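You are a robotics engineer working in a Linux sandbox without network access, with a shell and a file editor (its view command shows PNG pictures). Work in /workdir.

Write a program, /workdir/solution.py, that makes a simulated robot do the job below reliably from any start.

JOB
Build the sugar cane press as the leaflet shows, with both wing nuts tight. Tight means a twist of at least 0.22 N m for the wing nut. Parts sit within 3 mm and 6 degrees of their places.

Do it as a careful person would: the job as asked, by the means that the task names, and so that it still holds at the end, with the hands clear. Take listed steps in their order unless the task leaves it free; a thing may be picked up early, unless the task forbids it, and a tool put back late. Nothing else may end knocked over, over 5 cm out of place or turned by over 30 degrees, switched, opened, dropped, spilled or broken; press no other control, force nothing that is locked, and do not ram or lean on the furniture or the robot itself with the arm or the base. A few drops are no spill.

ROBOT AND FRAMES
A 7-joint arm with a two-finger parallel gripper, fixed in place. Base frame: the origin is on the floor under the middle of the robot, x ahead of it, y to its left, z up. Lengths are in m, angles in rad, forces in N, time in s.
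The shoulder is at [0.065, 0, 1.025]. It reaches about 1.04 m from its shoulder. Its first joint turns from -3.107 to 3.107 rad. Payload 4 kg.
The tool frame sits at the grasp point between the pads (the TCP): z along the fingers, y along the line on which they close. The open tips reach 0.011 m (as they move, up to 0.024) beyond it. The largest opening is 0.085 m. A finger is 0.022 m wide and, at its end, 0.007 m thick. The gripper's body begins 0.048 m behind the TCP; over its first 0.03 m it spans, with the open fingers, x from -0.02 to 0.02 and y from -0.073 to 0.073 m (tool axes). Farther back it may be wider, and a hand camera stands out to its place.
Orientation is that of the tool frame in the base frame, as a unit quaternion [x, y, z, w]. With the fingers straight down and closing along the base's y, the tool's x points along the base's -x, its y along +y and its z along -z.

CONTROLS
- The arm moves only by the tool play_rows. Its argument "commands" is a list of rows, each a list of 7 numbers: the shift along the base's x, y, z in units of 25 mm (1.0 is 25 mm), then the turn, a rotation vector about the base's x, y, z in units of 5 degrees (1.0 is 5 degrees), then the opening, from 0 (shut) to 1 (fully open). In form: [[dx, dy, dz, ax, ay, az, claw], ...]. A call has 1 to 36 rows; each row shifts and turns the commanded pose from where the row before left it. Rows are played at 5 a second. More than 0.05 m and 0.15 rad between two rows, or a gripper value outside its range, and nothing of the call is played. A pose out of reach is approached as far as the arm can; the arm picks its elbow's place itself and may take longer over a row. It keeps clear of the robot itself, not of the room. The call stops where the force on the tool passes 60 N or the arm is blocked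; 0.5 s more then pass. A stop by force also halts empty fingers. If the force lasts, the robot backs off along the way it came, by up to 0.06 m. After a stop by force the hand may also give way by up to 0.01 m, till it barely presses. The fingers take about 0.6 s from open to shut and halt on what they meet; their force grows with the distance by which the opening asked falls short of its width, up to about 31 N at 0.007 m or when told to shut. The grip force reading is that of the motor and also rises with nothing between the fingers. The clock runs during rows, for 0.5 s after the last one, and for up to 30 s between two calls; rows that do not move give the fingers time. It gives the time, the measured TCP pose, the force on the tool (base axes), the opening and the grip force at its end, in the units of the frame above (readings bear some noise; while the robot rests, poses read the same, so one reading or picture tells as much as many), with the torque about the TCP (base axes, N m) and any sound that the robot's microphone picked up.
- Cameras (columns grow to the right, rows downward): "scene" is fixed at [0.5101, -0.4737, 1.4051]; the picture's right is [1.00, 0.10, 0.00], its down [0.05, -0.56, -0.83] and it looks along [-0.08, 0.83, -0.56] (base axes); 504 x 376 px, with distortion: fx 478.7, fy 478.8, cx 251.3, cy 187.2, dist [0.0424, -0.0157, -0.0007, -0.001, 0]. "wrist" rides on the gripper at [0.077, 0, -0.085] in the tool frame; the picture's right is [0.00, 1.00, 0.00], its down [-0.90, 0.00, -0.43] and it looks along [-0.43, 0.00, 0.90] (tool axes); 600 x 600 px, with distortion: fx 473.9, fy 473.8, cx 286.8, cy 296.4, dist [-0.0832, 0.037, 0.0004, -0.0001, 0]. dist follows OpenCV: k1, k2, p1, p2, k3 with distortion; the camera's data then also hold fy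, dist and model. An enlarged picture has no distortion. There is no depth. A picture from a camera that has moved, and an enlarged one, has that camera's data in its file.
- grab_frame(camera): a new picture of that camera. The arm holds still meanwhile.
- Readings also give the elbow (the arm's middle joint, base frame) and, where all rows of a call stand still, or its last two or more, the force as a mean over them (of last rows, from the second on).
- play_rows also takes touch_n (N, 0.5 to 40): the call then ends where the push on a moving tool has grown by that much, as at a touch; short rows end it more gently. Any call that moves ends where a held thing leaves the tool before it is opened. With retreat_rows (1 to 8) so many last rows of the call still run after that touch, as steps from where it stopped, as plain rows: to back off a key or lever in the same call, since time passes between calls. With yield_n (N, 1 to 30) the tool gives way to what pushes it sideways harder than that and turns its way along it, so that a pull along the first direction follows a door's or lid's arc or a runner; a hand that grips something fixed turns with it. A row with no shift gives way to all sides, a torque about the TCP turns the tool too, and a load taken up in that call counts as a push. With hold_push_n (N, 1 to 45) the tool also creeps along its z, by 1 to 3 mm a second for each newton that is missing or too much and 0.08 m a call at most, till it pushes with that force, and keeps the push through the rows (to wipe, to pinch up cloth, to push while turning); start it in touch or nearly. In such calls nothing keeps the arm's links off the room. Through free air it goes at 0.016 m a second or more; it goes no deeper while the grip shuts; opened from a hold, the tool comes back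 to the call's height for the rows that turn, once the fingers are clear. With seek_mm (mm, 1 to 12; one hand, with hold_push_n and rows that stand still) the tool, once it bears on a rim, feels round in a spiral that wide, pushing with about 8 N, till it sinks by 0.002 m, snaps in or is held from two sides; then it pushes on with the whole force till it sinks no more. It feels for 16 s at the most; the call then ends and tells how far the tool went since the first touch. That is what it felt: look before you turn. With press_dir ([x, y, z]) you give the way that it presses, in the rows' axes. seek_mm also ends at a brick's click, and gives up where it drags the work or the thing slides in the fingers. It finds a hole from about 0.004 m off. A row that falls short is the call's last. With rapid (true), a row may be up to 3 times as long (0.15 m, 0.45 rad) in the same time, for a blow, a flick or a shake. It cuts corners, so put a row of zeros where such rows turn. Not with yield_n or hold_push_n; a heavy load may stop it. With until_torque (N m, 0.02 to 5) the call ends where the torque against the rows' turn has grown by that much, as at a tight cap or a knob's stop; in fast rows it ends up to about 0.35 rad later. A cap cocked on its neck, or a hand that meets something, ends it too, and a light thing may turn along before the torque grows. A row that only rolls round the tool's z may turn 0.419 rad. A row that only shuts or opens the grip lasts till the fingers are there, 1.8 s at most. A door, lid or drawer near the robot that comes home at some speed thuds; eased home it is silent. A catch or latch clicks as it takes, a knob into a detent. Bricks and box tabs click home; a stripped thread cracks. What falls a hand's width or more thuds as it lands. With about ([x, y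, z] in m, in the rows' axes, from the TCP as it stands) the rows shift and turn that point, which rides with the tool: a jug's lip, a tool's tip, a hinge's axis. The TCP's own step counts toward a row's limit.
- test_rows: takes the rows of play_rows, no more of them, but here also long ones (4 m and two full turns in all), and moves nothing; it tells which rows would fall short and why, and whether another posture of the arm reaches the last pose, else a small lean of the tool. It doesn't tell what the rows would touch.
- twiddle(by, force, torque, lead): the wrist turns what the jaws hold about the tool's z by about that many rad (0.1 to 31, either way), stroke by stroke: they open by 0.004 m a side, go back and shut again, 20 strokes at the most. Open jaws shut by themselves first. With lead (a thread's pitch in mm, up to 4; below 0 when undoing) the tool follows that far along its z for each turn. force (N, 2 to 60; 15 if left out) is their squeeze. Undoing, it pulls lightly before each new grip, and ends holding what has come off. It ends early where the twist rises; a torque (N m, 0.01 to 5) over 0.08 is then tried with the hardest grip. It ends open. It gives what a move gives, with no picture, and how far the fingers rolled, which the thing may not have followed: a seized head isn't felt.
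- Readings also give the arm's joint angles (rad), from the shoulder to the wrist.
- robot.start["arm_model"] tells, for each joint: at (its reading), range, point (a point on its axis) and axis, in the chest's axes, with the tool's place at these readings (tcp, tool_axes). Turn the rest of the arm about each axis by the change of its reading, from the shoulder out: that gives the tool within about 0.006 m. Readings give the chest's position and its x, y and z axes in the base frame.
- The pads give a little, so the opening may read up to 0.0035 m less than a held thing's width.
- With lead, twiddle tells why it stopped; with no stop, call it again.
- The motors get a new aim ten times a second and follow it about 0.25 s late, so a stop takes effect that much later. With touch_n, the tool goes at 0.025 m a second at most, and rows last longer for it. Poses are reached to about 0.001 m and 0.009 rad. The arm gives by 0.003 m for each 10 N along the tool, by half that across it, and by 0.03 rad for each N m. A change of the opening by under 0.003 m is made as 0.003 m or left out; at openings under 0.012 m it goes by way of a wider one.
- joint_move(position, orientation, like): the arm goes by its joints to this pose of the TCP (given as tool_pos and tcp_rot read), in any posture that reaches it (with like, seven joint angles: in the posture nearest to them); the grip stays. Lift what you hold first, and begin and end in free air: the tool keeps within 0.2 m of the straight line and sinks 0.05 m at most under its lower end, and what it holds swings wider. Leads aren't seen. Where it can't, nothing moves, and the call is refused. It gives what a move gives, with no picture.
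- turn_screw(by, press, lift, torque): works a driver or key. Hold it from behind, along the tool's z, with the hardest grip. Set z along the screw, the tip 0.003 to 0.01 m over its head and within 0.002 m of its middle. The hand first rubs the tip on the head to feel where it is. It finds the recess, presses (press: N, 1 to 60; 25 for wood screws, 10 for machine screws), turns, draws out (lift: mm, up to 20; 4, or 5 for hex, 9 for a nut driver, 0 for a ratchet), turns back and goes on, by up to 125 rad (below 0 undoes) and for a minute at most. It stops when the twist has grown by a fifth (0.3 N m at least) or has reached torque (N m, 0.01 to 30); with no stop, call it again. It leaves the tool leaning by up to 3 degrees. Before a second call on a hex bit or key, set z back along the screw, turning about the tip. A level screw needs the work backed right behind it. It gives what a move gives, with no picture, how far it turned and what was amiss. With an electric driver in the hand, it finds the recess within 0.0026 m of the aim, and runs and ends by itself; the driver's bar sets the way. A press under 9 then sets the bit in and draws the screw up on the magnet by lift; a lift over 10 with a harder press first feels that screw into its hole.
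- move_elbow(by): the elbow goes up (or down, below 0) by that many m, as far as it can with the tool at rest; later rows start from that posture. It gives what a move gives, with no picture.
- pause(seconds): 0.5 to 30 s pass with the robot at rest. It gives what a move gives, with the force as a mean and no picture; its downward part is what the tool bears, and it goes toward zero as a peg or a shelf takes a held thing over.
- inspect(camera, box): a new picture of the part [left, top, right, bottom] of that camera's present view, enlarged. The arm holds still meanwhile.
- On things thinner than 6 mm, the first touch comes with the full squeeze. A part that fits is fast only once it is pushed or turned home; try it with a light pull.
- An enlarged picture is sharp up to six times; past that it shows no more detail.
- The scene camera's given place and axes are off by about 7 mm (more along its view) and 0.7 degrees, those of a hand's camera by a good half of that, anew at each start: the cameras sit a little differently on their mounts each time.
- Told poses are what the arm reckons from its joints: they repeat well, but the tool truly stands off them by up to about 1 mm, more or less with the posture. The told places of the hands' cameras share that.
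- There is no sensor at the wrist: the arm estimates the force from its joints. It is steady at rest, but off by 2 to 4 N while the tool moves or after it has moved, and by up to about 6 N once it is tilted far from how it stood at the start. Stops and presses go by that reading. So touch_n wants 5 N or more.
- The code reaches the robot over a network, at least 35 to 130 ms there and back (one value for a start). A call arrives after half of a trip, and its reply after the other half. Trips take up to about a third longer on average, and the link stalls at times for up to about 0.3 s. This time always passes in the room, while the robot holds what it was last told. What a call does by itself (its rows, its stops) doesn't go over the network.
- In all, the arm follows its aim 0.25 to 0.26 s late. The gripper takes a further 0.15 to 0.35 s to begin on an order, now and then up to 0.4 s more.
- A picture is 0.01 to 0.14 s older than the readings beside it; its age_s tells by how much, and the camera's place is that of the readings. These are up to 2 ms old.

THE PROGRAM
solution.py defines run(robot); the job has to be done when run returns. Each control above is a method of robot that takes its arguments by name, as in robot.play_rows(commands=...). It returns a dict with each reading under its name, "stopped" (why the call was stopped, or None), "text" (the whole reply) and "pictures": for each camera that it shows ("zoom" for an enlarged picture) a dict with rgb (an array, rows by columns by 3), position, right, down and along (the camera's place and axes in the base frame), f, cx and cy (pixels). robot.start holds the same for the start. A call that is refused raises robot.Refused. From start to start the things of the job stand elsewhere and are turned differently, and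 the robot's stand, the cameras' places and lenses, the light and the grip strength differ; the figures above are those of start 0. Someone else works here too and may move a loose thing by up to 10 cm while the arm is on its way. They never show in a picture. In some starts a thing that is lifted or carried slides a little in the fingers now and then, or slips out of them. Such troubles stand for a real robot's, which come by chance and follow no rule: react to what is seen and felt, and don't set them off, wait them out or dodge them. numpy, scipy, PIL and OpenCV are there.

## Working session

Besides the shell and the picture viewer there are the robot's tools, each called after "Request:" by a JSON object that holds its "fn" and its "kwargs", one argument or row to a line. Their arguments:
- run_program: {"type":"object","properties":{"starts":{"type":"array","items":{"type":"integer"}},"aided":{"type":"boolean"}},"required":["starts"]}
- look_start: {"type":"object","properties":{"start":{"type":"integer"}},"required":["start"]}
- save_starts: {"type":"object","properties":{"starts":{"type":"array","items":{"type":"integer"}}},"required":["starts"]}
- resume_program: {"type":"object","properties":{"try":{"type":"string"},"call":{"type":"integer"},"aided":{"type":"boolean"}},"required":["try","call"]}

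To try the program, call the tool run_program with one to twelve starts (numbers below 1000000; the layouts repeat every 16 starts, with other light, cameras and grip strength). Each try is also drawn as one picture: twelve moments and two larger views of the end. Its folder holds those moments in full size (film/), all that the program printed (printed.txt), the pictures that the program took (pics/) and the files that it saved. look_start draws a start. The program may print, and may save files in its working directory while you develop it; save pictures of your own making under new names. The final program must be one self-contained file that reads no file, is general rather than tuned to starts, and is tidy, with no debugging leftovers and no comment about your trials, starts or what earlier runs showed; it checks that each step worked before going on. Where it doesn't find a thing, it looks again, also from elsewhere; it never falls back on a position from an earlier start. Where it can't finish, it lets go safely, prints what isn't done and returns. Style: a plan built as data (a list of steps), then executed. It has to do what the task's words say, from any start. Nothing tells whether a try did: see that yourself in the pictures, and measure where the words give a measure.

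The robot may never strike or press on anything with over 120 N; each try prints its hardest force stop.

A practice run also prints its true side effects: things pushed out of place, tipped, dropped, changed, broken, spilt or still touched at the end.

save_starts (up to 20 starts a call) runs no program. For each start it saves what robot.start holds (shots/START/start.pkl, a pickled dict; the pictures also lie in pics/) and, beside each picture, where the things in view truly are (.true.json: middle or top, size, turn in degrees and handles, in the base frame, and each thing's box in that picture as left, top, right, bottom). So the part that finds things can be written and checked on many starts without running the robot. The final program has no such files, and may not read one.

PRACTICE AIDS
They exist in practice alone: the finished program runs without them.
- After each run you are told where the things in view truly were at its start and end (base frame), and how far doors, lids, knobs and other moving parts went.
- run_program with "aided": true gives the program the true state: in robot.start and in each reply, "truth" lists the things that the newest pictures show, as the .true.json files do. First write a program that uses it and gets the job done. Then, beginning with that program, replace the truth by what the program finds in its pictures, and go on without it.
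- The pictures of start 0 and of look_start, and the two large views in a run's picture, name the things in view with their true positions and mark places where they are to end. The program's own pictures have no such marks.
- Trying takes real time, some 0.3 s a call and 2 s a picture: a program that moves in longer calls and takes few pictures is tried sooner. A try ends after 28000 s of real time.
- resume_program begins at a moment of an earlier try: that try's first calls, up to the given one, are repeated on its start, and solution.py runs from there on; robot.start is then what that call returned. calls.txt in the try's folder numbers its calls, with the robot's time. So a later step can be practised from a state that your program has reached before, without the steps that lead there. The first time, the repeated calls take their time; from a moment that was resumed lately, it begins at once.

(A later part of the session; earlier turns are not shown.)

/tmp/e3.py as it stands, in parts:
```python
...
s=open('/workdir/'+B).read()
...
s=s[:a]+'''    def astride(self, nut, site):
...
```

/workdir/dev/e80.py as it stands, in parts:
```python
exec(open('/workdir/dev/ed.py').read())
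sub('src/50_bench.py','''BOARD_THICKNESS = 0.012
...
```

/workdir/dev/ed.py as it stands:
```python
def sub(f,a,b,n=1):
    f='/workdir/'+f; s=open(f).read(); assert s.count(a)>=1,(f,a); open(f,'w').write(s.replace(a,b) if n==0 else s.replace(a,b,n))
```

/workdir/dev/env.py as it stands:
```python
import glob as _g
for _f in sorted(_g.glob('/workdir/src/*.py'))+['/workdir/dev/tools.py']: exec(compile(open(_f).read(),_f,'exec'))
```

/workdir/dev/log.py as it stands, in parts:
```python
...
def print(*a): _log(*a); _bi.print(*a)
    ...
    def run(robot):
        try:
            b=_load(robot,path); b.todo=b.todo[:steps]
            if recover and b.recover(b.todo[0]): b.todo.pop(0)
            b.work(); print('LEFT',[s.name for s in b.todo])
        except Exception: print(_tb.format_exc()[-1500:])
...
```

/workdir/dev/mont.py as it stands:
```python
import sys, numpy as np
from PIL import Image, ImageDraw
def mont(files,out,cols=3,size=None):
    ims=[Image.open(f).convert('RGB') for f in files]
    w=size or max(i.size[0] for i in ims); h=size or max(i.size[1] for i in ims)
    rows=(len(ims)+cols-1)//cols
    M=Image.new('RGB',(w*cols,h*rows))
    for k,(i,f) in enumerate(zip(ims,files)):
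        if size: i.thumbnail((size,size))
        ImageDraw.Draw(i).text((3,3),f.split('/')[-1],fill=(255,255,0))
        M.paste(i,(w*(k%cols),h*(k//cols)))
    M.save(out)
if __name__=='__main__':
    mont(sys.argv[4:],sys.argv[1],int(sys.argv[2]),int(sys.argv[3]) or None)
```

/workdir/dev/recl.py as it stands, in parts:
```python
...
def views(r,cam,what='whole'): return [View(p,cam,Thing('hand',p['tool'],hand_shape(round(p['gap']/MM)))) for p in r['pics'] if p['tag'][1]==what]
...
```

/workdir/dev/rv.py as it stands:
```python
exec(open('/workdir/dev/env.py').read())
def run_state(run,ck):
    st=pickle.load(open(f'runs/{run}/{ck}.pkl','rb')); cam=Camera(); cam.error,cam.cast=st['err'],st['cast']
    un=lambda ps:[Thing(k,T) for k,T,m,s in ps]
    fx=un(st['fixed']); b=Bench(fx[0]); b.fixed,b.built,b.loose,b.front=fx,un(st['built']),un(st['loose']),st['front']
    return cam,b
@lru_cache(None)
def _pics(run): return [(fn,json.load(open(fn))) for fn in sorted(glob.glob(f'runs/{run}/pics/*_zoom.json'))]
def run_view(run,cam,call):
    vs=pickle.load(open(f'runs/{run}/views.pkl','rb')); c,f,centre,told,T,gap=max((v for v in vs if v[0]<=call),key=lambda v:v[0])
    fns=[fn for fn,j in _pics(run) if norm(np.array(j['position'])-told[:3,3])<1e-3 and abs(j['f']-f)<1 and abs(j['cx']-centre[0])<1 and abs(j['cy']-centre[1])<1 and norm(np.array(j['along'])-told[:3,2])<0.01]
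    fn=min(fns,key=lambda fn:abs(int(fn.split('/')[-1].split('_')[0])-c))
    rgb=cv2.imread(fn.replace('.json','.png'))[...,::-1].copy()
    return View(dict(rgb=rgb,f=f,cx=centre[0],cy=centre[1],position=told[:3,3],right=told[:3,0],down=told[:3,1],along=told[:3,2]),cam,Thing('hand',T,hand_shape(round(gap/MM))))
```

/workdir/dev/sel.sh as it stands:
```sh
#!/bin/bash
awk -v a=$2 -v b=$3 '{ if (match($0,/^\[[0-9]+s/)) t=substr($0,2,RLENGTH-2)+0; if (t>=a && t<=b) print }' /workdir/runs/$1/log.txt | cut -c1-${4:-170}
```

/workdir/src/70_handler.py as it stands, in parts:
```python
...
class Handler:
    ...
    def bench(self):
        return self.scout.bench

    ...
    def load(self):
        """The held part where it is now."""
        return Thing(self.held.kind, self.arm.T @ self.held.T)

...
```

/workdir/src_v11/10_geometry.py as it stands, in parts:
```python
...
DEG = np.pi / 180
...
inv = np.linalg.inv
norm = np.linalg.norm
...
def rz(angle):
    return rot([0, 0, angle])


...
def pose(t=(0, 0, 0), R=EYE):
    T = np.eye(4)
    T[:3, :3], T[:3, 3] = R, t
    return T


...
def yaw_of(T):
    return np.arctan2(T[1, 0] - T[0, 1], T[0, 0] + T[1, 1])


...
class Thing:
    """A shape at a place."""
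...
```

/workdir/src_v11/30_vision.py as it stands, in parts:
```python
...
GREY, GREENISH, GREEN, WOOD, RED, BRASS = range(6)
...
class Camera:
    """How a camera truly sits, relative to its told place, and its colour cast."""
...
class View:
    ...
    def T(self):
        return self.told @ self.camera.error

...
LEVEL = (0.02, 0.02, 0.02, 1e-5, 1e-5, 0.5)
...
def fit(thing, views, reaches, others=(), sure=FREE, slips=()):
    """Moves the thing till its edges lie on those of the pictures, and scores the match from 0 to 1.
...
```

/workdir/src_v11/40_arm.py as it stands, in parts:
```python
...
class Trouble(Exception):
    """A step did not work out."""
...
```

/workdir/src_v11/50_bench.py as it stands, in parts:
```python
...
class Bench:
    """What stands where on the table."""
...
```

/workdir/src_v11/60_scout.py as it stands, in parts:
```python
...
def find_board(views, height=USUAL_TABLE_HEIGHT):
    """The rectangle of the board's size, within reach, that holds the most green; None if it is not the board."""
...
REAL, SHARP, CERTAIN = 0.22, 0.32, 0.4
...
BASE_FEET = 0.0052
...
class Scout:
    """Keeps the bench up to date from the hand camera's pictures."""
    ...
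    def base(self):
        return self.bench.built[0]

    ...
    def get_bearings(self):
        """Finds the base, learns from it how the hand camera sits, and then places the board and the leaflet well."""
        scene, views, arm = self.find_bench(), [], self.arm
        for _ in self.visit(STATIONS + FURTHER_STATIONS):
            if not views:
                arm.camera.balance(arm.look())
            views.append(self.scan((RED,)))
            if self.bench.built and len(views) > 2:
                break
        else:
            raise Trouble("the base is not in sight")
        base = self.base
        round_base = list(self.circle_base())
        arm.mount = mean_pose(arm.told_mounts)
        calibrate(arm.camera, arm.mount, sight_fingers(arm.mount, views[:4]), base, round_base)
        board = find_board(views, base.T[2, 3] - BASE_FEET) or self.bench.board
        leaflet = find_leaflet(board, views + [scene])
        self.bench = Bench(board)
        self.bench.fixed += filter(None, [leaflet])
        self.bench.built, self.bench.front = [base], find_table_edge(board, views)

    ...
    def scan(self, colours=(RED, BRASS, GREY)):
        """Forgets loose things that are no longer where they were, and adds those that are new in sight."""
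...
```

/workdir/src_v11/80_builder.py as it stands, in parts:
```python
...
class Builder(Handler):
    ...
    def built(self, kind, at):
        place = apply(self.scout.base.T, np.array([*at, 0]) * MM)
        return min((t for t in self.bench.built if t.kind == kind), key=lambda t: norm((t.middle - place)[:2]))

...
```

```bash
cd /workdir; cat dev/tp.py; python3 dev/tp.py 080_start125 0 50; R=runs/080_start125; python3 dev/mont.py /tmp/m.png 3 500 $R/v0005_scan.jpg $R/v0009_scan.jpg $R/v0051_watch_base.jpg $R/v0067_watch_base.jpg $R/v0277_refind.jpg $R/v0346_refind.jpg; sed -n 1,52p $R/calls.txt | cut -c1-120
```

```text
import sys,json,glob,numpy as np
run,a,b=sys.argv[1],int(sys.argv[2]),int(sys.argv[3]); last=None
for fn in sorted(glob.glob(f'runs/{run}/pics/*_zoom.json'),key=lambda f:int(f.split('/')[-1].split('_')[0])):
    n=int(fn.split('/')[-1].split('_')[0])
    if a<=n<=b:
        j=json.load(open(fn)); p=np.round(j['position'],3)
        if last is None or np.abs(p-last).max()>0.003: print(); print(n,p,np.round(j['along'],2),f"f{j['f']:.0f}",end='')
        else: print(f" {n}:{j['f']:.0f}",end='')
        last=p

5 [0.448 0.378 1.211] [ 0.19 -0.   -0.98] f452 6:452
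9 [0.442 0.018 1.211] [ 0.2  -0.   -0.98] f452
11 [ 0.437 -0.343  1.211] [ 0.19  0.   -0.98] f452
14 [ 0.492 -0.074  1.168] [ 0.08 -0.45 -0.89] f452
17 [ 0.469 -0.22   1.167] [ 0.13  0.44 -0.89] f452
21 [0.492 0.144 1.184] [ 0.1   0.37 -0.92] f452
26 [0.251 0.692 1.152] [ 0.22 -0.42 -0.88] f452
30 [0.252 0.462 1.152] [ 0.21 -0.47 -0.86] f452
32 [0.246 0.192 1.153] [ 0.2  -0.47 -0.86] f452
36 [ 0.243 -0.076  1.152] [ 0.21 -0.48 -0.85] f452
42 [ 0.235 -0.68   1.153] [ 0.22  0.47 -0.86] f452
45 [ 0.237 -0.419  1.152] [ 0.22  0.47 -0.86] f452
49 [ 0.428 -0.055  1.018] [ 0.32  0.64 -0.7 ] f6161 1.4 s joint_move
2 6.0 s play_rows
3 6.8 s play_rows
4 6.8 s inspect
5 6.9 s inspect
6 11.6 s joint_move
7 11.7 s inspect
8 16.4 s joint_move
9 16.5 s inspect
10 19.5 s joint_move
11 19.5 s inspect
12 22.6 s play_rows
13 24.4 s play_rows
14 24.4 s inspect
15 28.9 s play_rows
16 31.5 s joint_move
17 31.6 s inspect
18 35.3 s play_rows
19 37.0 s joint_move
20 38.9 s play_rows
21 39.0 s inspect
22 41.6 s play_rows
23 43.3 s joint_move
24 43.3 s inspect
25 46.3 s play_rows
26 46.4 s inspect
27 49.3 s play_rows
28 49.4 s inspect
29 52.5 s play_rows
30 58.6 s joint_move
31 61.6 s play_rows
32 62.5 s play_rows
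33 62.6 s inspect
34 65.1 s play_rows
35 65.2 s inspect
36 69.4 s play_rows
37 70.7 s play_rows
38 70.8 s inspect
39 73.9 s play_rows
40 74.0 s inspect
41 77.2 s play_rows
42 80.9 s joint_move
43 81.0 s inspect
44 84.0 s play_rows
45 84.0 s inspect
46 87.2 s play_rows
47 88.7 s joint_move
48 88.8 s inspect
49 105.9 s play_rows
50 105.9 s inspect
51 107.1 s inspect
52 107.5 s inspect
```

View /tmp/m.png

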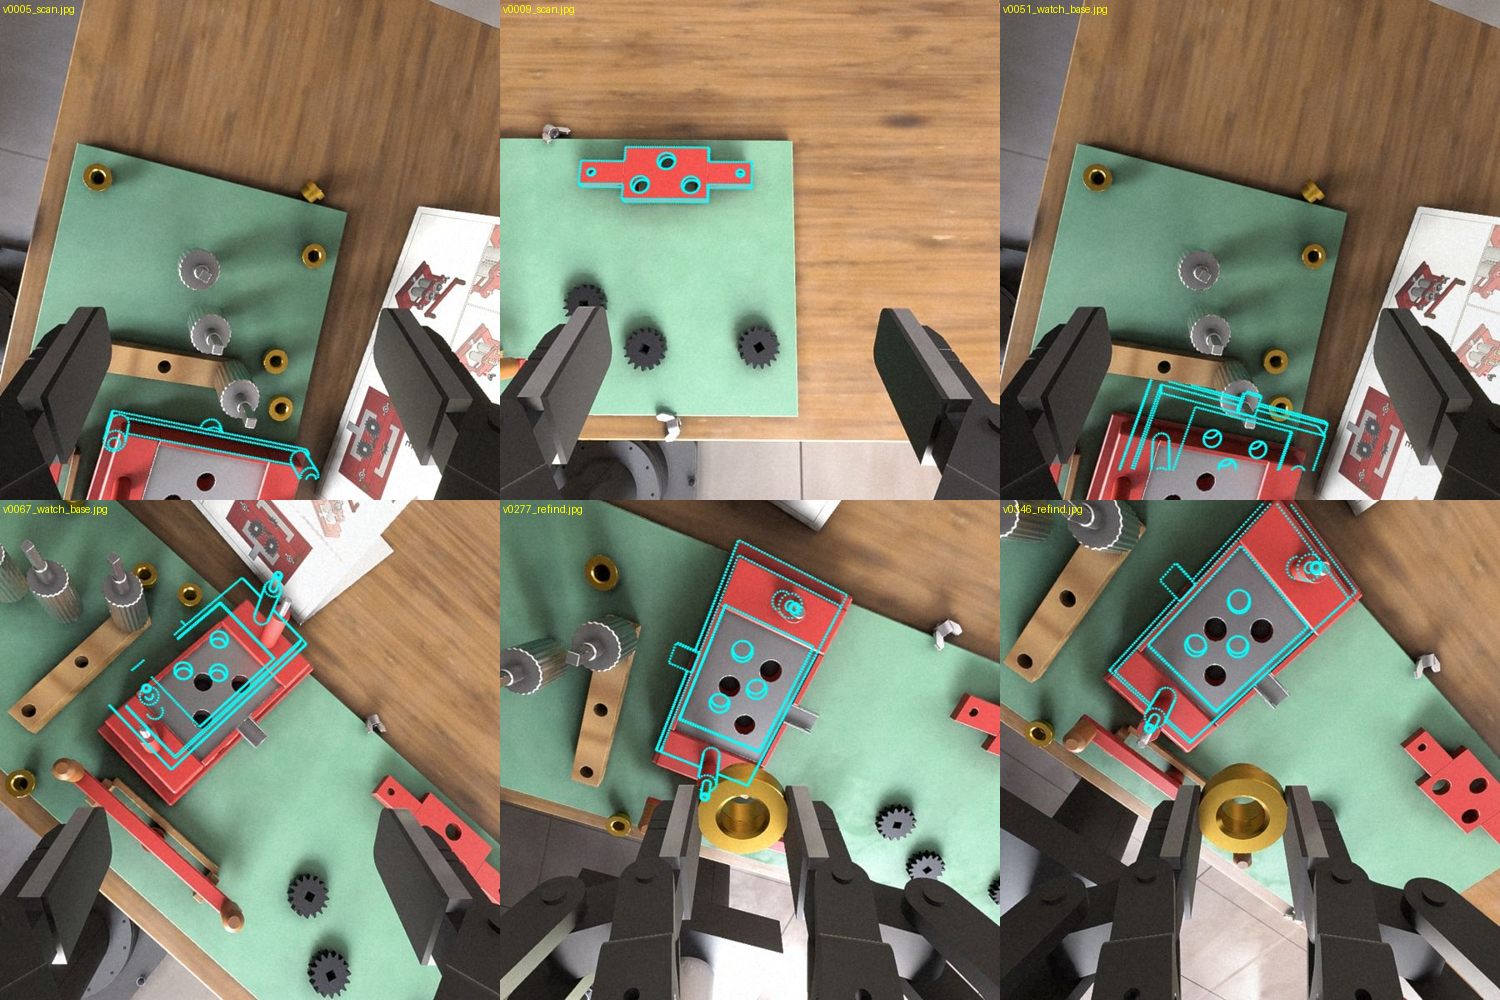

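```bash
cd /workdir; grep -h "bearings" runs/080_*/log.txt | cut -c1-140; grep -h -B6 "bearings" runs/0[78]*/log.txt | grep -E "scan|bearings" | cut -c1-110 | head -150 | awk '/scan/{s=s" "$4" "$5" "$6" "$7" "$8" "$9} /bearings/{print $1,$2,s; s=""}' | head -70; R=runs/080_start125/pics; ls $R | head -40 | tr '\n' ' '
```

```text
[39s c22] bearings base [494.9 -34.9 756.9] yaw -89.5 lean [0. 0.] cam [-0.4  0.6  0.9] [ 5.3  2.1 -0.8] front 0.201 leaflet ['[-248.7  232.
[40s c23] bearings base [594.7 120.7 756.6] yaw -90.0 lean [0. 0.] cam [1.6 1.4 6. ] [ 2.  -1.6  3.3] front 0.199 leaflet ['[-227.9  232.2  
[40s c21] bearings base [344.1 428.1 756. ] yaw 153.5 lean [0. 0.] cam [ 1.5 -1.2 -0.8] [-0.6  0.2  1.9] front 0.199 leaflet ['[-278.2  213.
[89s c49] bearings base [585.2 113.6 726.9] yaw 175.7 lean [0. 0.] cam [-1.5  1.1  0.5] [-3.2  0.6 -2. ] front 0.209 leaflet ['[-258.9  240.
[37s c20] bearings base [494.7 -79.8 757. ] yaw -89.9 lean [0. 0.] cam [-2.   6.3 -3.1] [-2.5  2.3 -2.8] front 0.199 leaflet ['[-276.3  229.
[42s c25] bearings base [373.  397.6 756.7] yaw -45.4 lean [0. 0.] cam [-0.3 -4.7 -1.4] [-0.5 -4.5  4. ] front 0.201 leaflet ['[-237.9  251.
[36s c22] bearings base [516.3 409.9 756.9] yaw 48.5 lean [0. 0.] cam [-1.4  2.8  4.1] [0.1 1.5 0.5] front 0.199 leaflet ['[-281.2  216.2  -
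[39s c23] bearings base [442.  470.5 757.1] yaw -45.1 lean [0. 0.] cam [ 0.4 -0.4  8. ] [4.6 1.1 0.8] front 0.201 leaflet ['[-284.7  244.8  
[38s c25] bearings base [453.1 394.  757. ] yaw -46.0 lean [0. 0.] cam [-2.5  2.3 -4.8] [1.2 6.5 3.7] front 0.199 leaflet ['[-245.4  259.9  
[35s c21] bearings base [407.1 364.1 756.7] yaw -45.0 lean [0. 0.] cam [-1.8  0.2  2.6] [-0.4  2.5  0.2] front 0.201 leaflet ['[-286.5  218.
[38s c21] bearings base [374.9 466.9 758.1] yaw -52.2 lean [0. 0.] cam [0.4 0.9 1. ] [ 3.4 -1.2  0.2] front 0.201 leaflet ['[-255.5  253.7  
[38s c23] bearings base [595.1 120.6 757. ] yaw -90.1 lean [0. 0.] cam [ 0.5  0.  -1.8] [-0.6  0.9  0.2] front 0.201 leaflet ['[-278.5  218.
[43s c25]  +plate[-140, 8, 106]t59m0.26    -plate[-140, 8, 106]t59m0.26 +bar[3, -129, 40]t0m0.52
[35s c20]  +bar[1, -117, 42]t0m0.64    +plate[266, 111, 19]t1m0.75   
[40s c25]  +plate[-171, 19, 95]t65m0.26    -plate[-171, 19, 95]t65m0.26 +bar[-7, -112, 36]t0m0.65 +plate[256, 121, 13]t0m0.73   
[39s c22]  +plate[-202, 27, 134]t66m0.31    -plate[-202, 27, 134]t66m0.31 +bar[-21, -90, 36]t0m0.68 +plate[248, 140, 13]t1m0.75   
[38s c21]  +bar[-2, -116, 38]t0m0.64    +plate[267, 115, 17]t1m0.78   
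[38s c22]  +plate[-191, -4, 108]t63m0.32 +bar[-125, -26, 5]t0m0.26 -plate[-191, -4, 108]t63m0.32 -bar[-125, -26, 5]t0m0.26
[37s c22]  +bar[3, -112, 36]t0m0.63    +plate[274, 119, 15]t0m0.71   
[51s c31]  +plate[-208, 0, 161]t64m0.33    -plate[-208, 0, 161]t64m0.33 +plate[253, 114, 20]t1m0.74
[35s c20]  +bar[-9, -119, 32]t0m0.60    +plate[258, 113, 13]t2m0.68   
[45s c30]  -plate[-155, 46, 100]t65m0.23 +bar[4, -111, 37]t0m0.60 +plate[273, 129, 16]t0m0.70   
[39s c22]  +bar[-102, 9, 38]t0m0.22    -bar[-102, 9, 38]t0m0.22 +bar[-4, -99, 37]t0m0.59 +plate[272, 128, 17]t1m0.73   
[44s c31]  +bar[9, -125, 38]t0m0.62    +plate[273, 104, 15]t0m0.73   
[36s c20]  +bar[-21, -120, 42]t0m0.66    +plate[250, 110, 19]t2m0.75   
[38s c23]  +bar[-136, 77, 83]t34m0.31    -bar[-136, 77, 83]t34m0.31 +plate[293, 135, 18]t1m0.67
[40s c26]  +plate[-133, 38, 58]t60m0.30    -plate[-133, 38, 58]t60m0.30 +plate[269, 112, 9]t1m0.68
[39s c23]  +bar[-131, -21, 30]t0m0.52    +plate[302, 127, 13]t2m0.71   
[41s c22]  +bar[19, -109, 35]t0m0.63    +plate[288, 121, 13]t0m0.69   
[38s c20]  +plate[-207, -2, 159]t65m0.33    +bar[-14, -121, 43]t0m0.65   
[39s c22]  +bar[-105, -4, 33]t99m0.23    -bar[-105, -4, 33]t99m0.23 +bar[-11, -96, 38]t0m0.58 +plate[263, 133, 20]t1m0.70   
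[36s c21]  +plate[-182, 19, 99]t67m0.28    -plate[-182, 19, 99]t67m0.28 +bar[-28, -115, 44]t0m0.63 +plate[242, 124, 24]t1m0.73   
[36s c20]  +plate[-227, 10, 158]t66m0.42    +bar[-5, -117, 46]t0m0.59   
[53s c20]  +plate[267, 134, 9]t1m0.72 +bar[-2, -100, 30]t0m0.63
[40s c23]  +plate[-122, 37, 96]t58m0.31    -plate[-122, 37, 96]t58m0.31 +bar[18, -117, 36]t0m0.64 +plate[292, 118, 15]t0m0.76   
[40s c22]  +bar[-10, -124, 39]t0m0.54    +plate[255, 106, 19]t2m0.69   
[39s c22]  +bar[3, -129, 40]t0m0.51 +plate[273, 107, 15]t2m0.43
[35s c21]  +plate[-123, 38, 54]t59m0.23    -plate[-123, 38, 54]t59m0.23 +bar[1, -117, 42]t0m0.64 +plate[266, 111, 20]t1m0.75   
[39s c21]  +bar[-21, -90, 36]t0m0.68    +plate[248, 140, 14]t1m0.76   
[39s c23]  +bar[-2, -116, 38]t0m0.63    +plate[268, 115, 17]t1m0.77   
[39s c23]  +plate[-151, 20, 94]t59m0.35    -plate[-151, 20, 94]t59m0.35 +bar[2, -111, 35]t0m0.63 +plate[274, 119, 15]t0m0.71   
[44s c28]  +plate[-145, 67, 72]t58m0.35    -plate[-145, 67, 72]t58m0.35 +bar[4, -111, 37]t0m0.60 +plate[273, 129, 16]t0m0.70   
[38s c23]  +plate[-138, 48, 88]t60m0.27 +bar[-97, -10, 23]t94m0.28 -plate[-138, 48, 88]t60m0.27    +plate[272, 128, 17]t1m0.74   
[39s c23]  +bar[-131, -21, 30]t0m0.51    +plate[302, 127, 12]t1m0.72   
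[38s c23]  +plate[-144, 22, 98]t65m0.32    -plate[-144, 22, 98]t65m0.32 +bar[22, -106, 36]t0m0.69 +plate[292, 126, 15]t0m0.78   
[44s c29]  +plate[-190, 8, 123]t62m0.46    -plate[-190, 8, 123]t62m0.46 +bar[-23, -122, 38]t0m0.56 +plate[251, 105, 15]t0m0.74   
[38s c20]  +plate[271, 132, 26]t0m0.73 +bar[2, -103, 41]t0m0.64
[38s c23]  +plate[-162, 29, 118]t69m0.22    -plate[-162, 29, 118]t69m0.22 +bar[10, -103, 38]t0m0.58 +plate[281, 125, 15]t0m0.67   
[34s c20]  +bar[10, -133, 40]t0m0.60    +plate[274, 94, 16]t2m0.74   
[40s c21]  +plate[282, 144, 18]t1m0.62 +bar[13, -89, 38]t0m0.61
[37s c22]  +plate[-149, 2, 86]t60m0.34    -plate[-149, 2, 86]t60m0.34 +plate[261, 89, 27]t1m0.69
[39s c22]  +bar[-146, -24, 17]t0m0.41    -bar[-146, -24, 17]t0m0.41 +plate[-142, -44, 96]t68m0.54
[40s c23]  +bar[-6, -135, 44]t0m0.59    +plate[268, 100, 23]t0m0.75   
[40s c21]  +plate[-196, 9, 132]t64m0.42    +bar[-16, -115, 42]t0m0.62   
[38s c23]  +bar[13, -106, 40]t0m0.57    +plate[287, 120, 18]t0m0.62   
[40s c23]  +plate[-164, -5, 123]t59m0.29    -plate[-164, -5, 123]t59m0.29 +bar[-4, -123, 34]t0m0.54 +plate[268, 109, 13]t0m0.63   
[52s c31]  +plate[-148, 48, 69]t60m0.22    -plate[-148, 48, 69]t60m0.22 +plate[255, 118, 18]t1m0.68
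[45s c28]  +plate[-134, 47, 45]t60m0.26    -plate[-134, 47, 45]t60m0.26 +bar[-9, -123, 31]t0m0.56
000_scene.json 000_scene.png 000_wrist.json 000_wrist.png 005_zoom.json 005_zoom.png 006_zoom.json 006_zoom.png 009_zoom.json 009_zoom.png 011_zoom.json 011_zoom.png 014_zoom.json 014_zoom.png 017_zoom.json 017_zoom.png 021_zoom.json 021_zoom.png 026_zoom.json 026_zoom.png 030_zoom.json 030_zoom.png 032_zoom.json 032_zoom.png 036_zoom.json 036_zoom.png 042_zoom.json 042_zoom.png 045_zoom.json 045_zoom.png 049_zoom.json 049_zoom.png 051_zoom.json 051_zoom.png 055_zoom.json 055_zoom.png 058_zoom.json 058_zoom.png 061_zoom.json 061_zoom.png 
```

```bash
cd /workdir; cat > dev/w2.py <<'EOF'
exec(open('/workdir/dev/rv.py').read())
import time,sys
np.set_printoptions(precision=0,suppress=True)
from multiprocessing import Pool
class FA:
    def look(s,*a): return s.view
def job(run):
    cks=sorted(int(f.split('ck')[-1][:-4]) for f in glob.glob(f'runs/{run}/ck*.pkl'))
    cam,b=run_state(run,f'ck{cks[0]}'); true=b.built[0]
    vs=[v for v in pickle.load(open(f'runs/{run}/views.pkl','rb')) if v[0]<=cks[0]]
    c0=Camera(); c0.cast=cam.cast; arm=FA(); out=run[-8:]+' '
    wide=[v for v in vs if v[1]<460][1:7]
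    for v in wide:
        sc=Scout(arm); sc.bench=Bench(Thing('board',pose([*b.board.T[:2,3],0.75],b.board.T[:3,:3])))
        arm.view=run_view(run,c0,v[0]); t=time.time(); sc.scan((RED,))
        if sc.bench.built:
            x=sc.base; d=inv(true.T)@x.T; out+=f' | m{x.merit:.2f} s{x.score:.2f} d{norm(d[:2,3])*1000:.0f} y{yaw_of(d)/DEG:.0f}'
        else: out+=' | -'
    close=[run_view(run,cam,v[0]) for v in vs if v[1]>=460]
    sc=[fit(Thing('base',true.T@pose(R=rz(a))),close,(3,1.5),sure=LEVEL).score for a in (0,np.pi)]
    return out+f' || n{len(close)} {sc[0]:.2f} flipped {sc[1]:.2f}'
runs=[r.split('/')[1] for r in sorted(glob.glob('runs/07[178]_*')+glob.glob('runs/080_*'))]
with Pool(2) as p:
    for o in p.imap(job,runs): print(o,flush=True)
EOF
time python3 dev/w2.py
```

```text
_start75  | - | m0.69 s0.69 d4 y-0 | - || n5 0.52 flipped 0.43
_start77  | - | m0.69 s0.69 d6 y-0 | - || n6 0.65 flipped 0.54
_start78  | - | m0.66 s0.66 d1 y-0 | - || n6 0.63 flipped 0.51
_start79  | - | m0.63 s0.65 d6 y-0 | - || n5 0.61 flipped 0.51
_start80  | - | m0.67 s0.67 d1 y0 | m0.59 s0.60 d2 y0 || n5 0.60 flipped 0.49
_start81  | - | m0.67 s0.67 d2 y0 | - || n5 0.64 flipped 0.52
_start82  | - | m0.61 s0.62 d3 y0 | - || n6 0.58 flipped 0.48
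_start83  | - | m0.66 s0.66 d6 y-0 | - || n6 0.53 flipped 0.43
_start84  | m0.30 s0.68 d2 y0 | m0.65 s0.66 d1 y-0 | - || n5 0.63 flipped 0.52
_start88  | m0.63 s0.63 d7 y0 | m0.64 s0.65 d7 y0 | - || n5 0.63 flipped 0.51
_start89  | - | m0.65 s0.65 d5 y-0 | - || n6 0.61 flipped 0.49
_start92  | - | m0.66 s0.66 d5 y-0 | - || n5 0.59 flipped 0.48
_start85  | - | m0.68 s0.68 d2 y0 | - || n6 0.64 flipped 0.52
_start86  | - | m0.68 s0.68 d7 y-0 | - || n6 0.62 flipped 0.51
_start87  | - | m0.66 s0.67 d6 y-0 | - || n5 0.61 flipped 0.49
_start90  | - | m0.62 s0.62 d2 y1 | m0.28 s0.62 d3 y0 || n6 0.61 flipped 0.49
_start91  | - | m0.67 s0.67 d9 y0 | - || n5 0.63 flipped 0.51
_start93  | m0.59 s0.59 d6 y-0 | m0.63 s0.63 d6 y-0 | - || n5 0.60 flipped 0.49
_start94  | - | m0.67 s0.67 d1 y1 | - || n6 0.49 flipped 0.39
_start95  | - | m0.62 s0.65 d5 y0 | - || n6 0.61 flipped 0.51
_start96  | - | m0.69 s0.69 d6 y-0 | m0.32 s0.63 d8 y-0 || n5 0.60 flipped 0.49
_start97  | - | m0.66 s0.67 d4 y0 | - || n5 0.65 flipped 0.53
_start98  | - | m0.59 s0.59 d2 y-0 | m0.27 s0.64 d2 y-0 || n5 0.58 flipped 0.47
_start99  | - | m0.61 s0.61 d6 y-0 | - || n6 0.60 flipped 0.48
start101  | - | m0.63 s0.64 d6 y-0 | - || n6 0.56 flipped 0.46
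start102  | - | m0.62 s0.62 d2 y0 | - || n6 0.59 flipped 0.49
start103  | - | m0.62 s0.63 d5 y0 | - || n5 0.62 flipped 0.50
start104  | - | m0.65 s0.66 d4 y0 | - || n6 0.61 flipped 0.50
start105  | - | m0.66 s0.66 d3 y0 | - | - | m0.63 s0.64 d2 y0 || n8 0.63 flipped 0.51
start106  | - | m0.65 s0.65 d5 y0 | - || n5 0.63 flipped 0.51
start107  | - | m0.60 s0.60 d3 y0 | - || n5 0.59 flipped 0.48
start108  | - | m0.66 s0.66 d4 y0 | - || n5 0.60 flipped 0.49
start109  | - | m0.67 s0.67 d2 y1 | - || n7 0.64 flipped 0.51
start110  | - | m0.65 s0.65 d4 y-1 | - || n7 0.61 flipped 0.50
start111  | - | m0.62 s0.65 d4 y-0 | - || n6 0.63 flipped 0.51
_start94  | - | m0.67 s0.67 d1 y-0 | - || n6 0.63 flipped 0.52
start118  | - | m0.62 s0.62 d2 y-0 | - || n6 0.60 flipped 0.49
start122  | - | m0.68 s0.68 d2 y0 | - || n6 0.64 flipped 0.52
start124  | - | m0.68 s0.69 d2 y0 | - || n5 0.59 flipped 0.48
start125  | - | m0.67 s0.67 d41 y180 | - | - | m0.64 s0.65 d43 y180 | m0.71 s0.71 d45 y-180 || n5 0.11 flipped 0.11
start126  | - | m0.67 s0.67 d10 y-0 | - || n5 0.60 flipped 0.49
start127  | - | m0.67 s0.69 d5 y0 | - || n5 0.62 flipped 0.51
start128  | - | m0.70 s0.71 d3 y0 | m0.43 s0.56 d3 y-0 || n5 0.63 flipped 0.51
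start129  | - | m0.66 s0.66 d5 y0 | - || n6 0.65 flipped 0.53
start130  | - | m0.67 s0.67 d4 y0 | - || n6 0.62 flipped 0.51
start131  | - | m0.66 s0.67 d0 y0 | - || n6 0.62 flipped 0.50
start132  | - | m0.57 s0.58 d2 y-0 | - || n5 0.53 flipped 0.45
_start85  | - | m0.68 s0.68 d2 y0 | - || n6 0.65 flipped 0.53
real	1m24.537s
user	2m35.680s
sys	0m2.141s
```

```bash
cd /workdir; python3 - <<'EOF'
exec(open('/workdir/dev/ed.py').read())
sub('src/60_scout.py','''            views.append(self.scan((RED,)))
            if self.bench.built''','''            views.append(self.scan((RED,)))
            self.bench.loose, self.bench.built = [], [t for t in self.bench.built if t.merit > CERTAIN]
            if self.bench.built''')
sub('src/60_scout.py','''        board = find_board(views, base.T[2, 3] - BASE_FEET) or self.bench.board
''','''        found, reverse = (fit(Thing("base", base.T @ pose(R=rz(a))), round_base, (3, 1.5), sure=LEVEL) for a in (0, np.pi))
        if found.score < max(reverse.score, SHARP):
            self.twist += 100 * DEG
            raise Trouble("the pictures of the base do not agree")
        board = find_board(views, base.T[2, 3] - BASE_FEET) or self.bench.board
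''')
EOF
mkdir -p /tmp/hold; mv runs/080_start125 /tmp/hold/; bash dev/ev.sh 080 130; mv /tmp/hold/080_start125 runs/; grep -h INWARD runs/080_*/log.txt | cut -c1-90 | awk '{$1="";$2="";print}' | tr '\n' ';'
```

```text
--- /workdir/runs/080_start118
[466s c384]    call play_rows stop: stopped in row 1: the held thing left the tool; the commanded pose is now the measured one F [
[466s c384]    trouble: the hand was stopped on its way
[466s c384]    trouble: the bush is not in the fingers
[466s c384]    LOST gap 0.0 for 30.0
[527s c446]    trouble: the bush is not where it was seen
[573s c487]    trouble: what looked like a nut is none
[1229s c886]    trouble: the gear is not in the fingers
[1229s c886]    LOST gap 38.8 for 48.1
--- /workdir/runs/080_start122
[110s c88]    trouble: the nut is not where it was seen
[144s c111]    trouble: the bush is not where it was seen
[188s c145]    call play_rows stop: stopped in row 3: the held thing left the tool; the commanded pose is now the measured one F [
[188s c145]    trouble: the bush is not in the fingers
[188s c145]    LOST gap 17.3 for 30.0
[402s c324]    SHORT [0.3 0.9 1.8] [ 0.7  0.8 -0.2  1.1  0.1  1.2  0.2]
[1578s c1160]    call play_rows stop: stopped in row 2: the held thing left the tool; the commanded pose is now the measured one F
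[1578s c1160]    trouble: the bar is not in the fingers
[1578s c1160]    LOST gap 0.0 for 18.0
--- /workdir/runs/080_start124
[132s c142]    trouble: what looked like a nut is none
[137s c158]    trouble: the nut is not where it was seen
[533s c543]    SEEK [  0.5  -3.7 -10.3]
[536s c545]    SHORT [-2.  -2.  -4.1] [ 1.2  0.6  0.3  1.6 -0.2  1.   0.8]
[780s c778]    trouble: the nut is not where it was seen
--- /workdir/runs/080_start126
[86s c65]    trouble: the nut is not where it was seen
[434s c363]    SEEK [  1.3   2.2 -11.2]
--- /workdir/runs/080_start127
[428s c405]    SHORT [ 0.4  0.9 -1.9] [ 0.8  0.6 -0.1  1.4  0.   1.1 -0.6]
[1164s c903]    call play_rows stop: stopped in row 6: the held thing left the tool; the commanded pose is now the measured one F 
[1164s c903]    trouble: the hand was stopped on its way
[1164s c903]    trouble: the bar is not in the fingers
[1164s c903]    LOST gap 0.0 for 18.0
[1235s c967]    SHORT [ 1.1  2.3 -0.4] [ 1.5  0.6  0.1  1.9 -0.1  0.7 -2.3]
[1241s c968]    SHORT [-2.  -1.7  1.6] [ 1.6  0.6  0.1  1.2 -0.1  1.4 -2.3]
--- /workdir/runs/080_start128
[118s c103]    trouble: what looked like a nut is none
[200s c180]    trouble: the bush is not in the fingers
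[200s c180]    LOST gap 0.0 for 30.0
--- /workdir/runs/080_start129
[192s c190]    call play_rows stop: stopped in row 12: the held thing left the tool; the commanded pose is now the measured on F [
[192s c190]    trouble: the hand was stopped on its way
[192s c190]    trouble: the bush is not in the fingers
[192s c190]    LOST gap 0.0 for 30.0
[508s c466]    call play_rows stop: stopped in row 2: the held thing left the tool; the commanded pose is now the measured one F [
[508s c466]    trouble: the plate is not in the fingers
[508s c466]    LOST gap 57.3 for 68.0
[589s c537]    trouble: the bush is not where it was seen
--- /workdir/runs/080_start130
[276s c265]    SHORT [-0.   0.3  2.5] [ 1.3  0.8  0.1  1.1 -0.1  1.2 -1.2]
[277s c266]    call play_rows stop: stopped in row 3: the held thing left the tool; the commanded pose is now the measured one F [
[277s c266]    trouble: the roller is not in the fingers
[277s c266]    LOST gap 0.0 for 9.6
[568s c544]    call play_rows stop: stopped in row 4: the held thing left the tool; the commanded pose is now the measured one F [
[568s c544]    trouble: the hand was stopped on its way
[568s c544]    trouble: the nut is not in the fingers
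[568s c544]    LOST gap 0.0 for 11.9
[611s c588]    trouble: the nut is not where it was seen
--- /workdir/runs/080_start131
--- /workdir/runs/080_start132
[312s c291]    SHORT [ 0.  -0.5 -2.5] [ 1.6  0.8 -0.1  1.2  0.1  1.2 -0.3]
[1237s c970]    trouble: there is no way to take the bar
[1289s c1025]    trouble: what looked like a nut is none
--- /workdir/runs/080_start85
[159s c139]    SHORT [-1.3 -0.1 -2.5] [ 0.6  1.3 -0.1  0.4  0.   1.2  0.4]
[192s c172]    call play_rows stop: stopped in row 4: the held thing left the tool; the commanded pose is now the measured one F [
[192s c172]    trouble: the hand was stopped on its way
[192s c172]    trouble: the bush is not in the fingers
[192s c172]    LOST gap 0.0 for 30.0
[303s c268]    SHORT [-0.1 -0.5 -2.6] [ 0.9  0.8 -0.   1.2  0.   1.2  0.1]
[304s c269]    SHORT [0.4 0.1 2.1] [ 0.9  0.9 -0.   1.   0.   1.2  0.2]
[516s c449]    SHORT [-0.5 -0.7 -1.8] [ 1.   1.3 -0.2  0.4  0.5  1.4  0.4]
[656s c552]    call play_rows stop: stopped in row 3: the held thing left the tool; the commanded pose is now the measured one F [
[656s c552]    trouble: the bush is not in the fingers
[656s c552]    LOST gap 0.0 for 30.0
[1188s c897]    SHORT [-1.5  1.3 -0.4] [-0.5  1.1 -1.5  1.4  1.1  1.6  1.1]
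[1368s c1030]    call play_rows stop: stopped in row 4: the held thing left the tool; the commanded pose is now the measured one F
[1368s c1030]    trouble: the hand was stopped on its way
[1368s c1030]    trouble: the gear is not in the fingers
[1368s c1030]    LOST gap 0.0 for 48.1
  INWARD bush edge 38 [-34.5 76.9 16. ];  INWARD bush edge 47 [ 0. 67.8 5. ];  INWARD gear edge 22 [40.9 93. 17. ];  INWARD roller edge 82 [-14.7 32.6 5. ];  INWARD roller edge 65 [ 0. 50.2 5. ];  INWARD bush edge 31 [-0.1 84. 5. ];  INWARD nut edge 15 [ 1.8 24.9 17. ];  INWARD gear edge 22 [92.8 92.6 16.8];  INWARD roller edge 17 [-98.3 98.6 50. ];  INWARD bush edge 42 [-0. 72.7 5. ];  INWARD bush edge 43 [ 0. 72.4 5. ];  INWARD nut edge 69 [ 0.1 45.9 5. ];  INWARD bush edge 40 [-33.9 75.1 38. ];  INWARD bush edge 38 [ 0. 77.3 5. ];  INWARD roller edge 42 [32.9 73.2 27. ];  INWARD bush edge 82 [ 0. 32.5 5. ];  INWARD nut edge 71 [ 0. 44.5 5. ];  INWARD gear edge 77 [-0. 37.5 5. ];  INWARD bush edge 53 [-0. 61.9 5. ];  INWARD bush edge 21 [ 0. 94.5 49.6];  INWARD nut edge 72 [ 0. 43.4 5. ];  INWARD bush edge 29 [-85.5 85.5 16. ];  INWARD bush edge 32 [ 0.5 23.3 27. ];  INWARD bush edge 18 [ 0.1 97.1 16.9];  INWARD nut edge 44 [-32.1 71.4 5. ];  INWARD gear edge 42 [-0. 73.1 5. ];  INWARD roller edge 63 [ 0. 52. 38.];  INWARD bush edge 21 [-0. 93.8 16.9];  INWARD nut edge 18 [-0.1 96.9 17. ];  INWARD nut edge 86 [ 0.1 29.4 5. ];  INWARD bush edge 59 [-25. 55.6 27. ];  INWARD roller edge 21 [ 0.1 94.4 17. ];  INWARD bush edge 88 [ 0. 27.4 5. ];  INWARD gear edge 46 [ 0. 69.1 5. ];  INWARD gear edge 83 [-0. 31.8 5. ];  INWARD gear edge 23 [-20.1 59.2 49.9];  INWARD bush edge 72 [ 0. 42.8 5. ];  INWARD nut edge 22 [41.6 93. 17. ];  INWARD gear edge 45 [-0. 69.5 5. ];  INWARD roller edge 66 [-0.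 48.8 5. ];  INWARD bush edge 20 [-43. 95.4 50.1];  INWARD nut edge 81 [-0. 33.8 5. ];  INWARD gear edge 61 [-0. 54.1 5. ];  INWARD roller edge 78 [-0. 37.2 5. ];  INWARD nut edge 88 [-0. 27.3 5.1];  INWARD gear edge 78 [ 0. 36.9 5. ];  INWARD gear edge 21 [-65.2 64.1 49.8];
```

```bash
cd /workdir; bash dev/sel.sh 080_start132 1215 1300 | head -40; bash dev/sel.sh 080_start130 262 300 | head -30;  bash dev/sel.sh 080_start124 505 545 | head -40; cat src/00_head.py
```

```text
[1217s c946]    load 0.48/0.48 gap 48.1 shift [ 0.1  0.  -0.2] turn [ 0.2 -0.3  0.1]
[1217s c947]    track_base base 0.56 shift [ 0.7 -0.2 -0. ] turn [ 0.  -0.   0.1]
[1217s c948]    sight_built roller 0.46 shift [-0.1  0.   0. ] turn [0.  0.  1.3]
[1221s c950]    guarded9 free left [-0.1  0.5  0.3] F [-0.3 -0.4  0.4]
[1226s c954]    guarded9 free left [-0.   0.4  2.6] F [-0.9  0.5  1.8]
[1230s c958]    placed gear 0.72 fill 0.81 shown 0.90
[1230s c958]    in place: [0.9 0.2 0. ] yaw -0.3 lean [-0.1 -0.2]
[1230s c958] == fit the turning bar
[1237s c970]   study bar score 0.58 moved 16.6 tilt 156 [   0.6 -103.7   49.8] yaw 172.3 lean [155.2 -10.7]
[1237s c970]    trouble: there is no way to take the bar
To fit the turning bar: there is no way to take the bar.
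[1237s c970] !! recover
[1246s c976]    in place: None
[1252s c991]   scan +nut[36, -80, 12]t83m0.25
[1289s c1025]    trouble: what looked like a nut is none
[1289s c1025] survey {'bar': 1}
[1299s c1039]   study bar score 0.60 moved 19.2 tilt 0 [  -0.9 -115.2    1.9] yaw 180.0 lean [0.2 0.1]
[1299s c1039]   plan w18.0 play 6.0 lean 0 up None 0.1s
[269s c259]   study roller score 0.52 moved 0.9 tilt 0 [-269.2   19.     0. ] yaw 47.4 lean [0.2 0.1]
[269s c259]   plan w9.6 play 6.0 lean 0 up None 0.6s
[271s c261]    reach_round roller 0.51 shift [ 0.4 -0.1  0. ] turn [-0.1  0.  -1.5]
[274s c263]    guarded8 free left [ 0.1  0.5 -0.3] F [-2.5  0.7 -1.5]
[276s c265]    SHORT [-0.   0.3  2.5] [ 1.3  0.8  0.1  1.1 -0.1  1.2 -1.2]
[277s c266]    call play_rows stop: stopped in row 3: the held thing left the tool; the commanded pose is now the measured one F [-3.5 -1.8 -2.5] gap 0.0 q3 0.06 
[277s c266]    trouble: the roller is not in the fingers
[277s c266]    LOST gap 0.0 for 9.6
To fit the left roller: the roller is not in the fingers.
[277s c266] !! recover
[283s c272]    in place: None
[290s c282]   scan +roller[-269, 19, 64]t0m0.42
[508s c538]    load 0.51/0.51 gap 30.1 shift [ 0.2  0.  -0.2] turn [0.2 0.4 0. ]
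[508s c539]    track_base base 0.61 shift [ 0.3  1.  -0. ] turn [ 0. -0.  0.]
[508s c540]    sight_built roller 0.39 shift [ 0.3 -0.3  0. ] turn [0.  0.  3.8]
[515s c542]    guarded9 free left [-0.7  0.1 13.3] F [ 1.6 -1.1 -0.2]
[533s c543]    SEEK [  0.5  -3.7 -10.3]
[536s c545]    SHORT [-2.  -2.  -4.1] [ 1.2  0.6  0.3  1.6 -0.2  1.   0.8]
[537s c547]    placed bush 0.69 fill 0.85 shown 0.27
[537s c547]    in place: [-0.8  0.9  0. ] yaw 76.9 lean [0.3 0.2]
[537s c547] == fit the upper left bush
[545s c555]   study bush score 0.61 moved 1.5 tilt 0 [-370.8  119.9    0. ] yaw 44.8 lean [-0.1 -0.1]
[545s c555]   plan w30.0 play 6.0 lean 7 up 0 7.3s
"""Builds the sugar cane press as its leaflet shows."""
from collections import Counter
from contextlib import contextmanager, suppress
from copy import copy
from functools import cached_property, lru_cache
from heapq import heapify, heappop, heappush
from itertools import product
from typing import NamedTuple

import cv2
import numpy as np
from scipy.optimize import least_squares
from scipy.spatial.transform import Rotation
```

View /workdir/runs/080_start132/film.png

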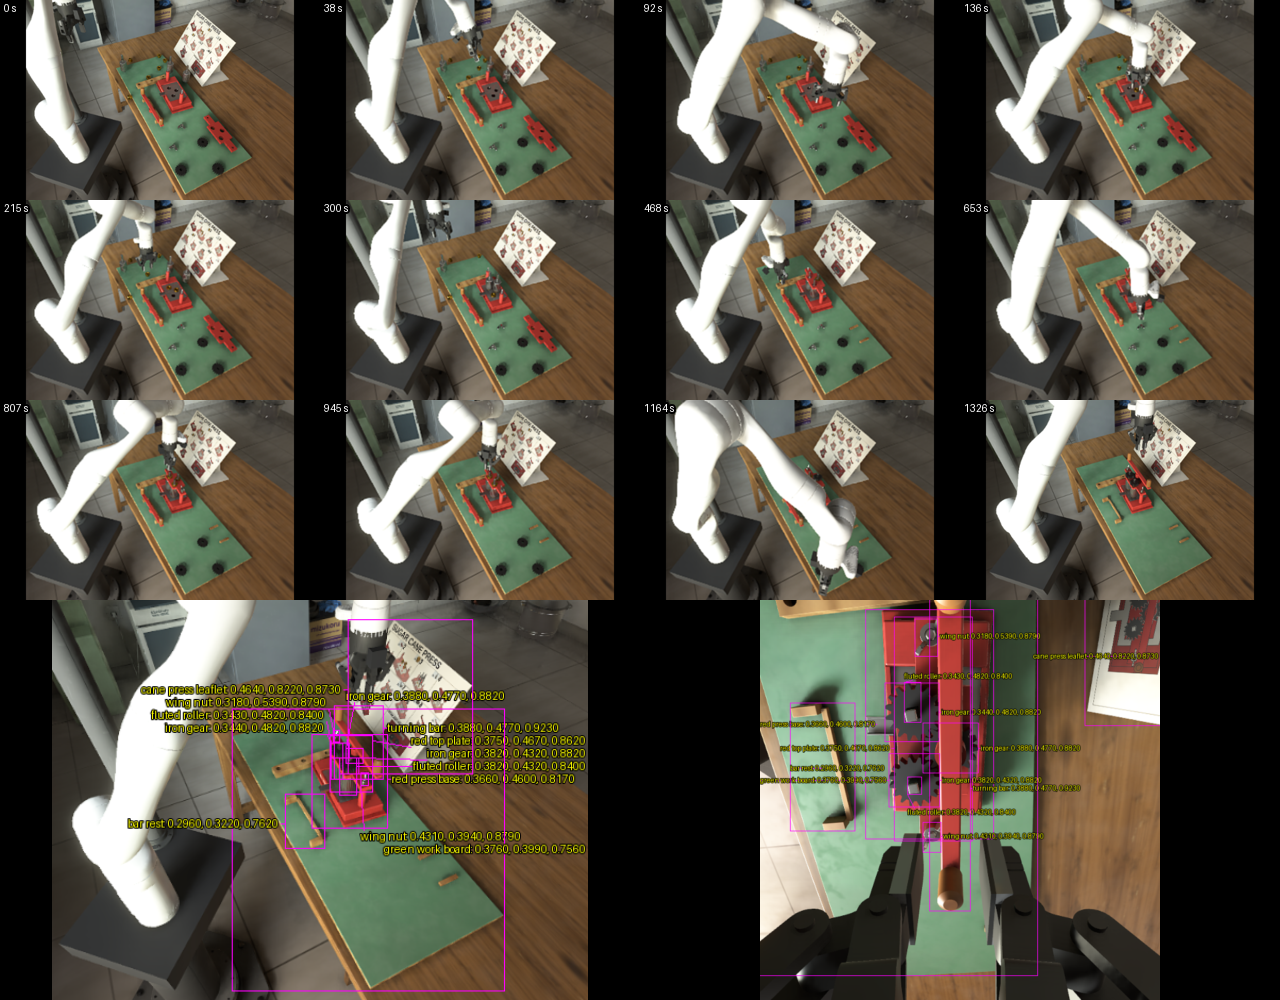

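```bash
cd /workdir; R=runs/080_start132; python3 dev/mont.py /tmp/m.png 2 600 $R/v0970_study.jpg $R/v1039_study.jpg; grep -n "bar" $R/log.txt | cut -c1-200 | head -20; grep -h "study bar" runs/07[0178]*/log.txt runs/080*/log.txt | awk '{print $6,$10}' | sort | uniq -c | sort -k3,3n | awk '{printf "%s:%s(t%s) ",$1,$2,$3}'
```

```text
2:[12s c6]   scan +bar[-1, -103, 38]t0m0.57
7:[60s c49]   scan +bar[0, -114, 34]t0m0.54 +bush[-143, -180, 2]t72m0.50 +roller[-115, 165, 64]t2m0.32 +gear[278, 17, 6]t0m0.53 +nut[161, -27, 8]t91m0.38
13:[101s c95] survey {'bush': 6, 'roller': 3, 'bar': 1, 'gear': 3, 'nut': 2, 'plate': 1}
315:[1230s c958] == fit the turning bar
316:[1237s c970]   study bar score 0.58 moved 16.6 tilt 156 [   0.6 -103.7   49.8] yaw 172.3 lean [155.2 -10.7]
317:[1237s c970]    trouble: there is no way to take the bar
318:To fit the turning bar: there is no way to take the bar.
323:[1289s c1025] survey {'bar': 1}
324:[1299s c1039]   study bar score 0.60 moved 19.2 tilt 0 [  -0.9 -115.2    1.9] yaw 180.0 lean [0.2 0.1]
326:[1304s c1041]    reach_round bar 0.65 shift [-0.6  0.4 -0. ] turn [-0.4 -0.7  0. ]
334:[1324s c1061]    placed bar 0.66 fill 0.70 shown 0.57
1:0.53(t0) 1:0.55(t0) 1:0.56(t0) 1:0.67(t0) 1:0.68(t0) 2:0.58(t0) 2:0.59(t0) 2:0.60(t0) 3:0.66(t0) 4:0.65(t0) 5:0.63(t0) 5:0.64(t0) 6:0.61(t0) 8:0.62(t0) 1:0.60(t1) 1:0.65(t1) 3:0.59(t1) 3:0.64(t1) 4:0.62(t1) 4:0.63(t1) 6:0.61(t1) 1:0.53(t15) 1:0.43(t20) 1:0.59(t23) 1:0.68(t92) 1:0.62(t93) 1:0.69(t119) 1:0.58(t156) 
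```

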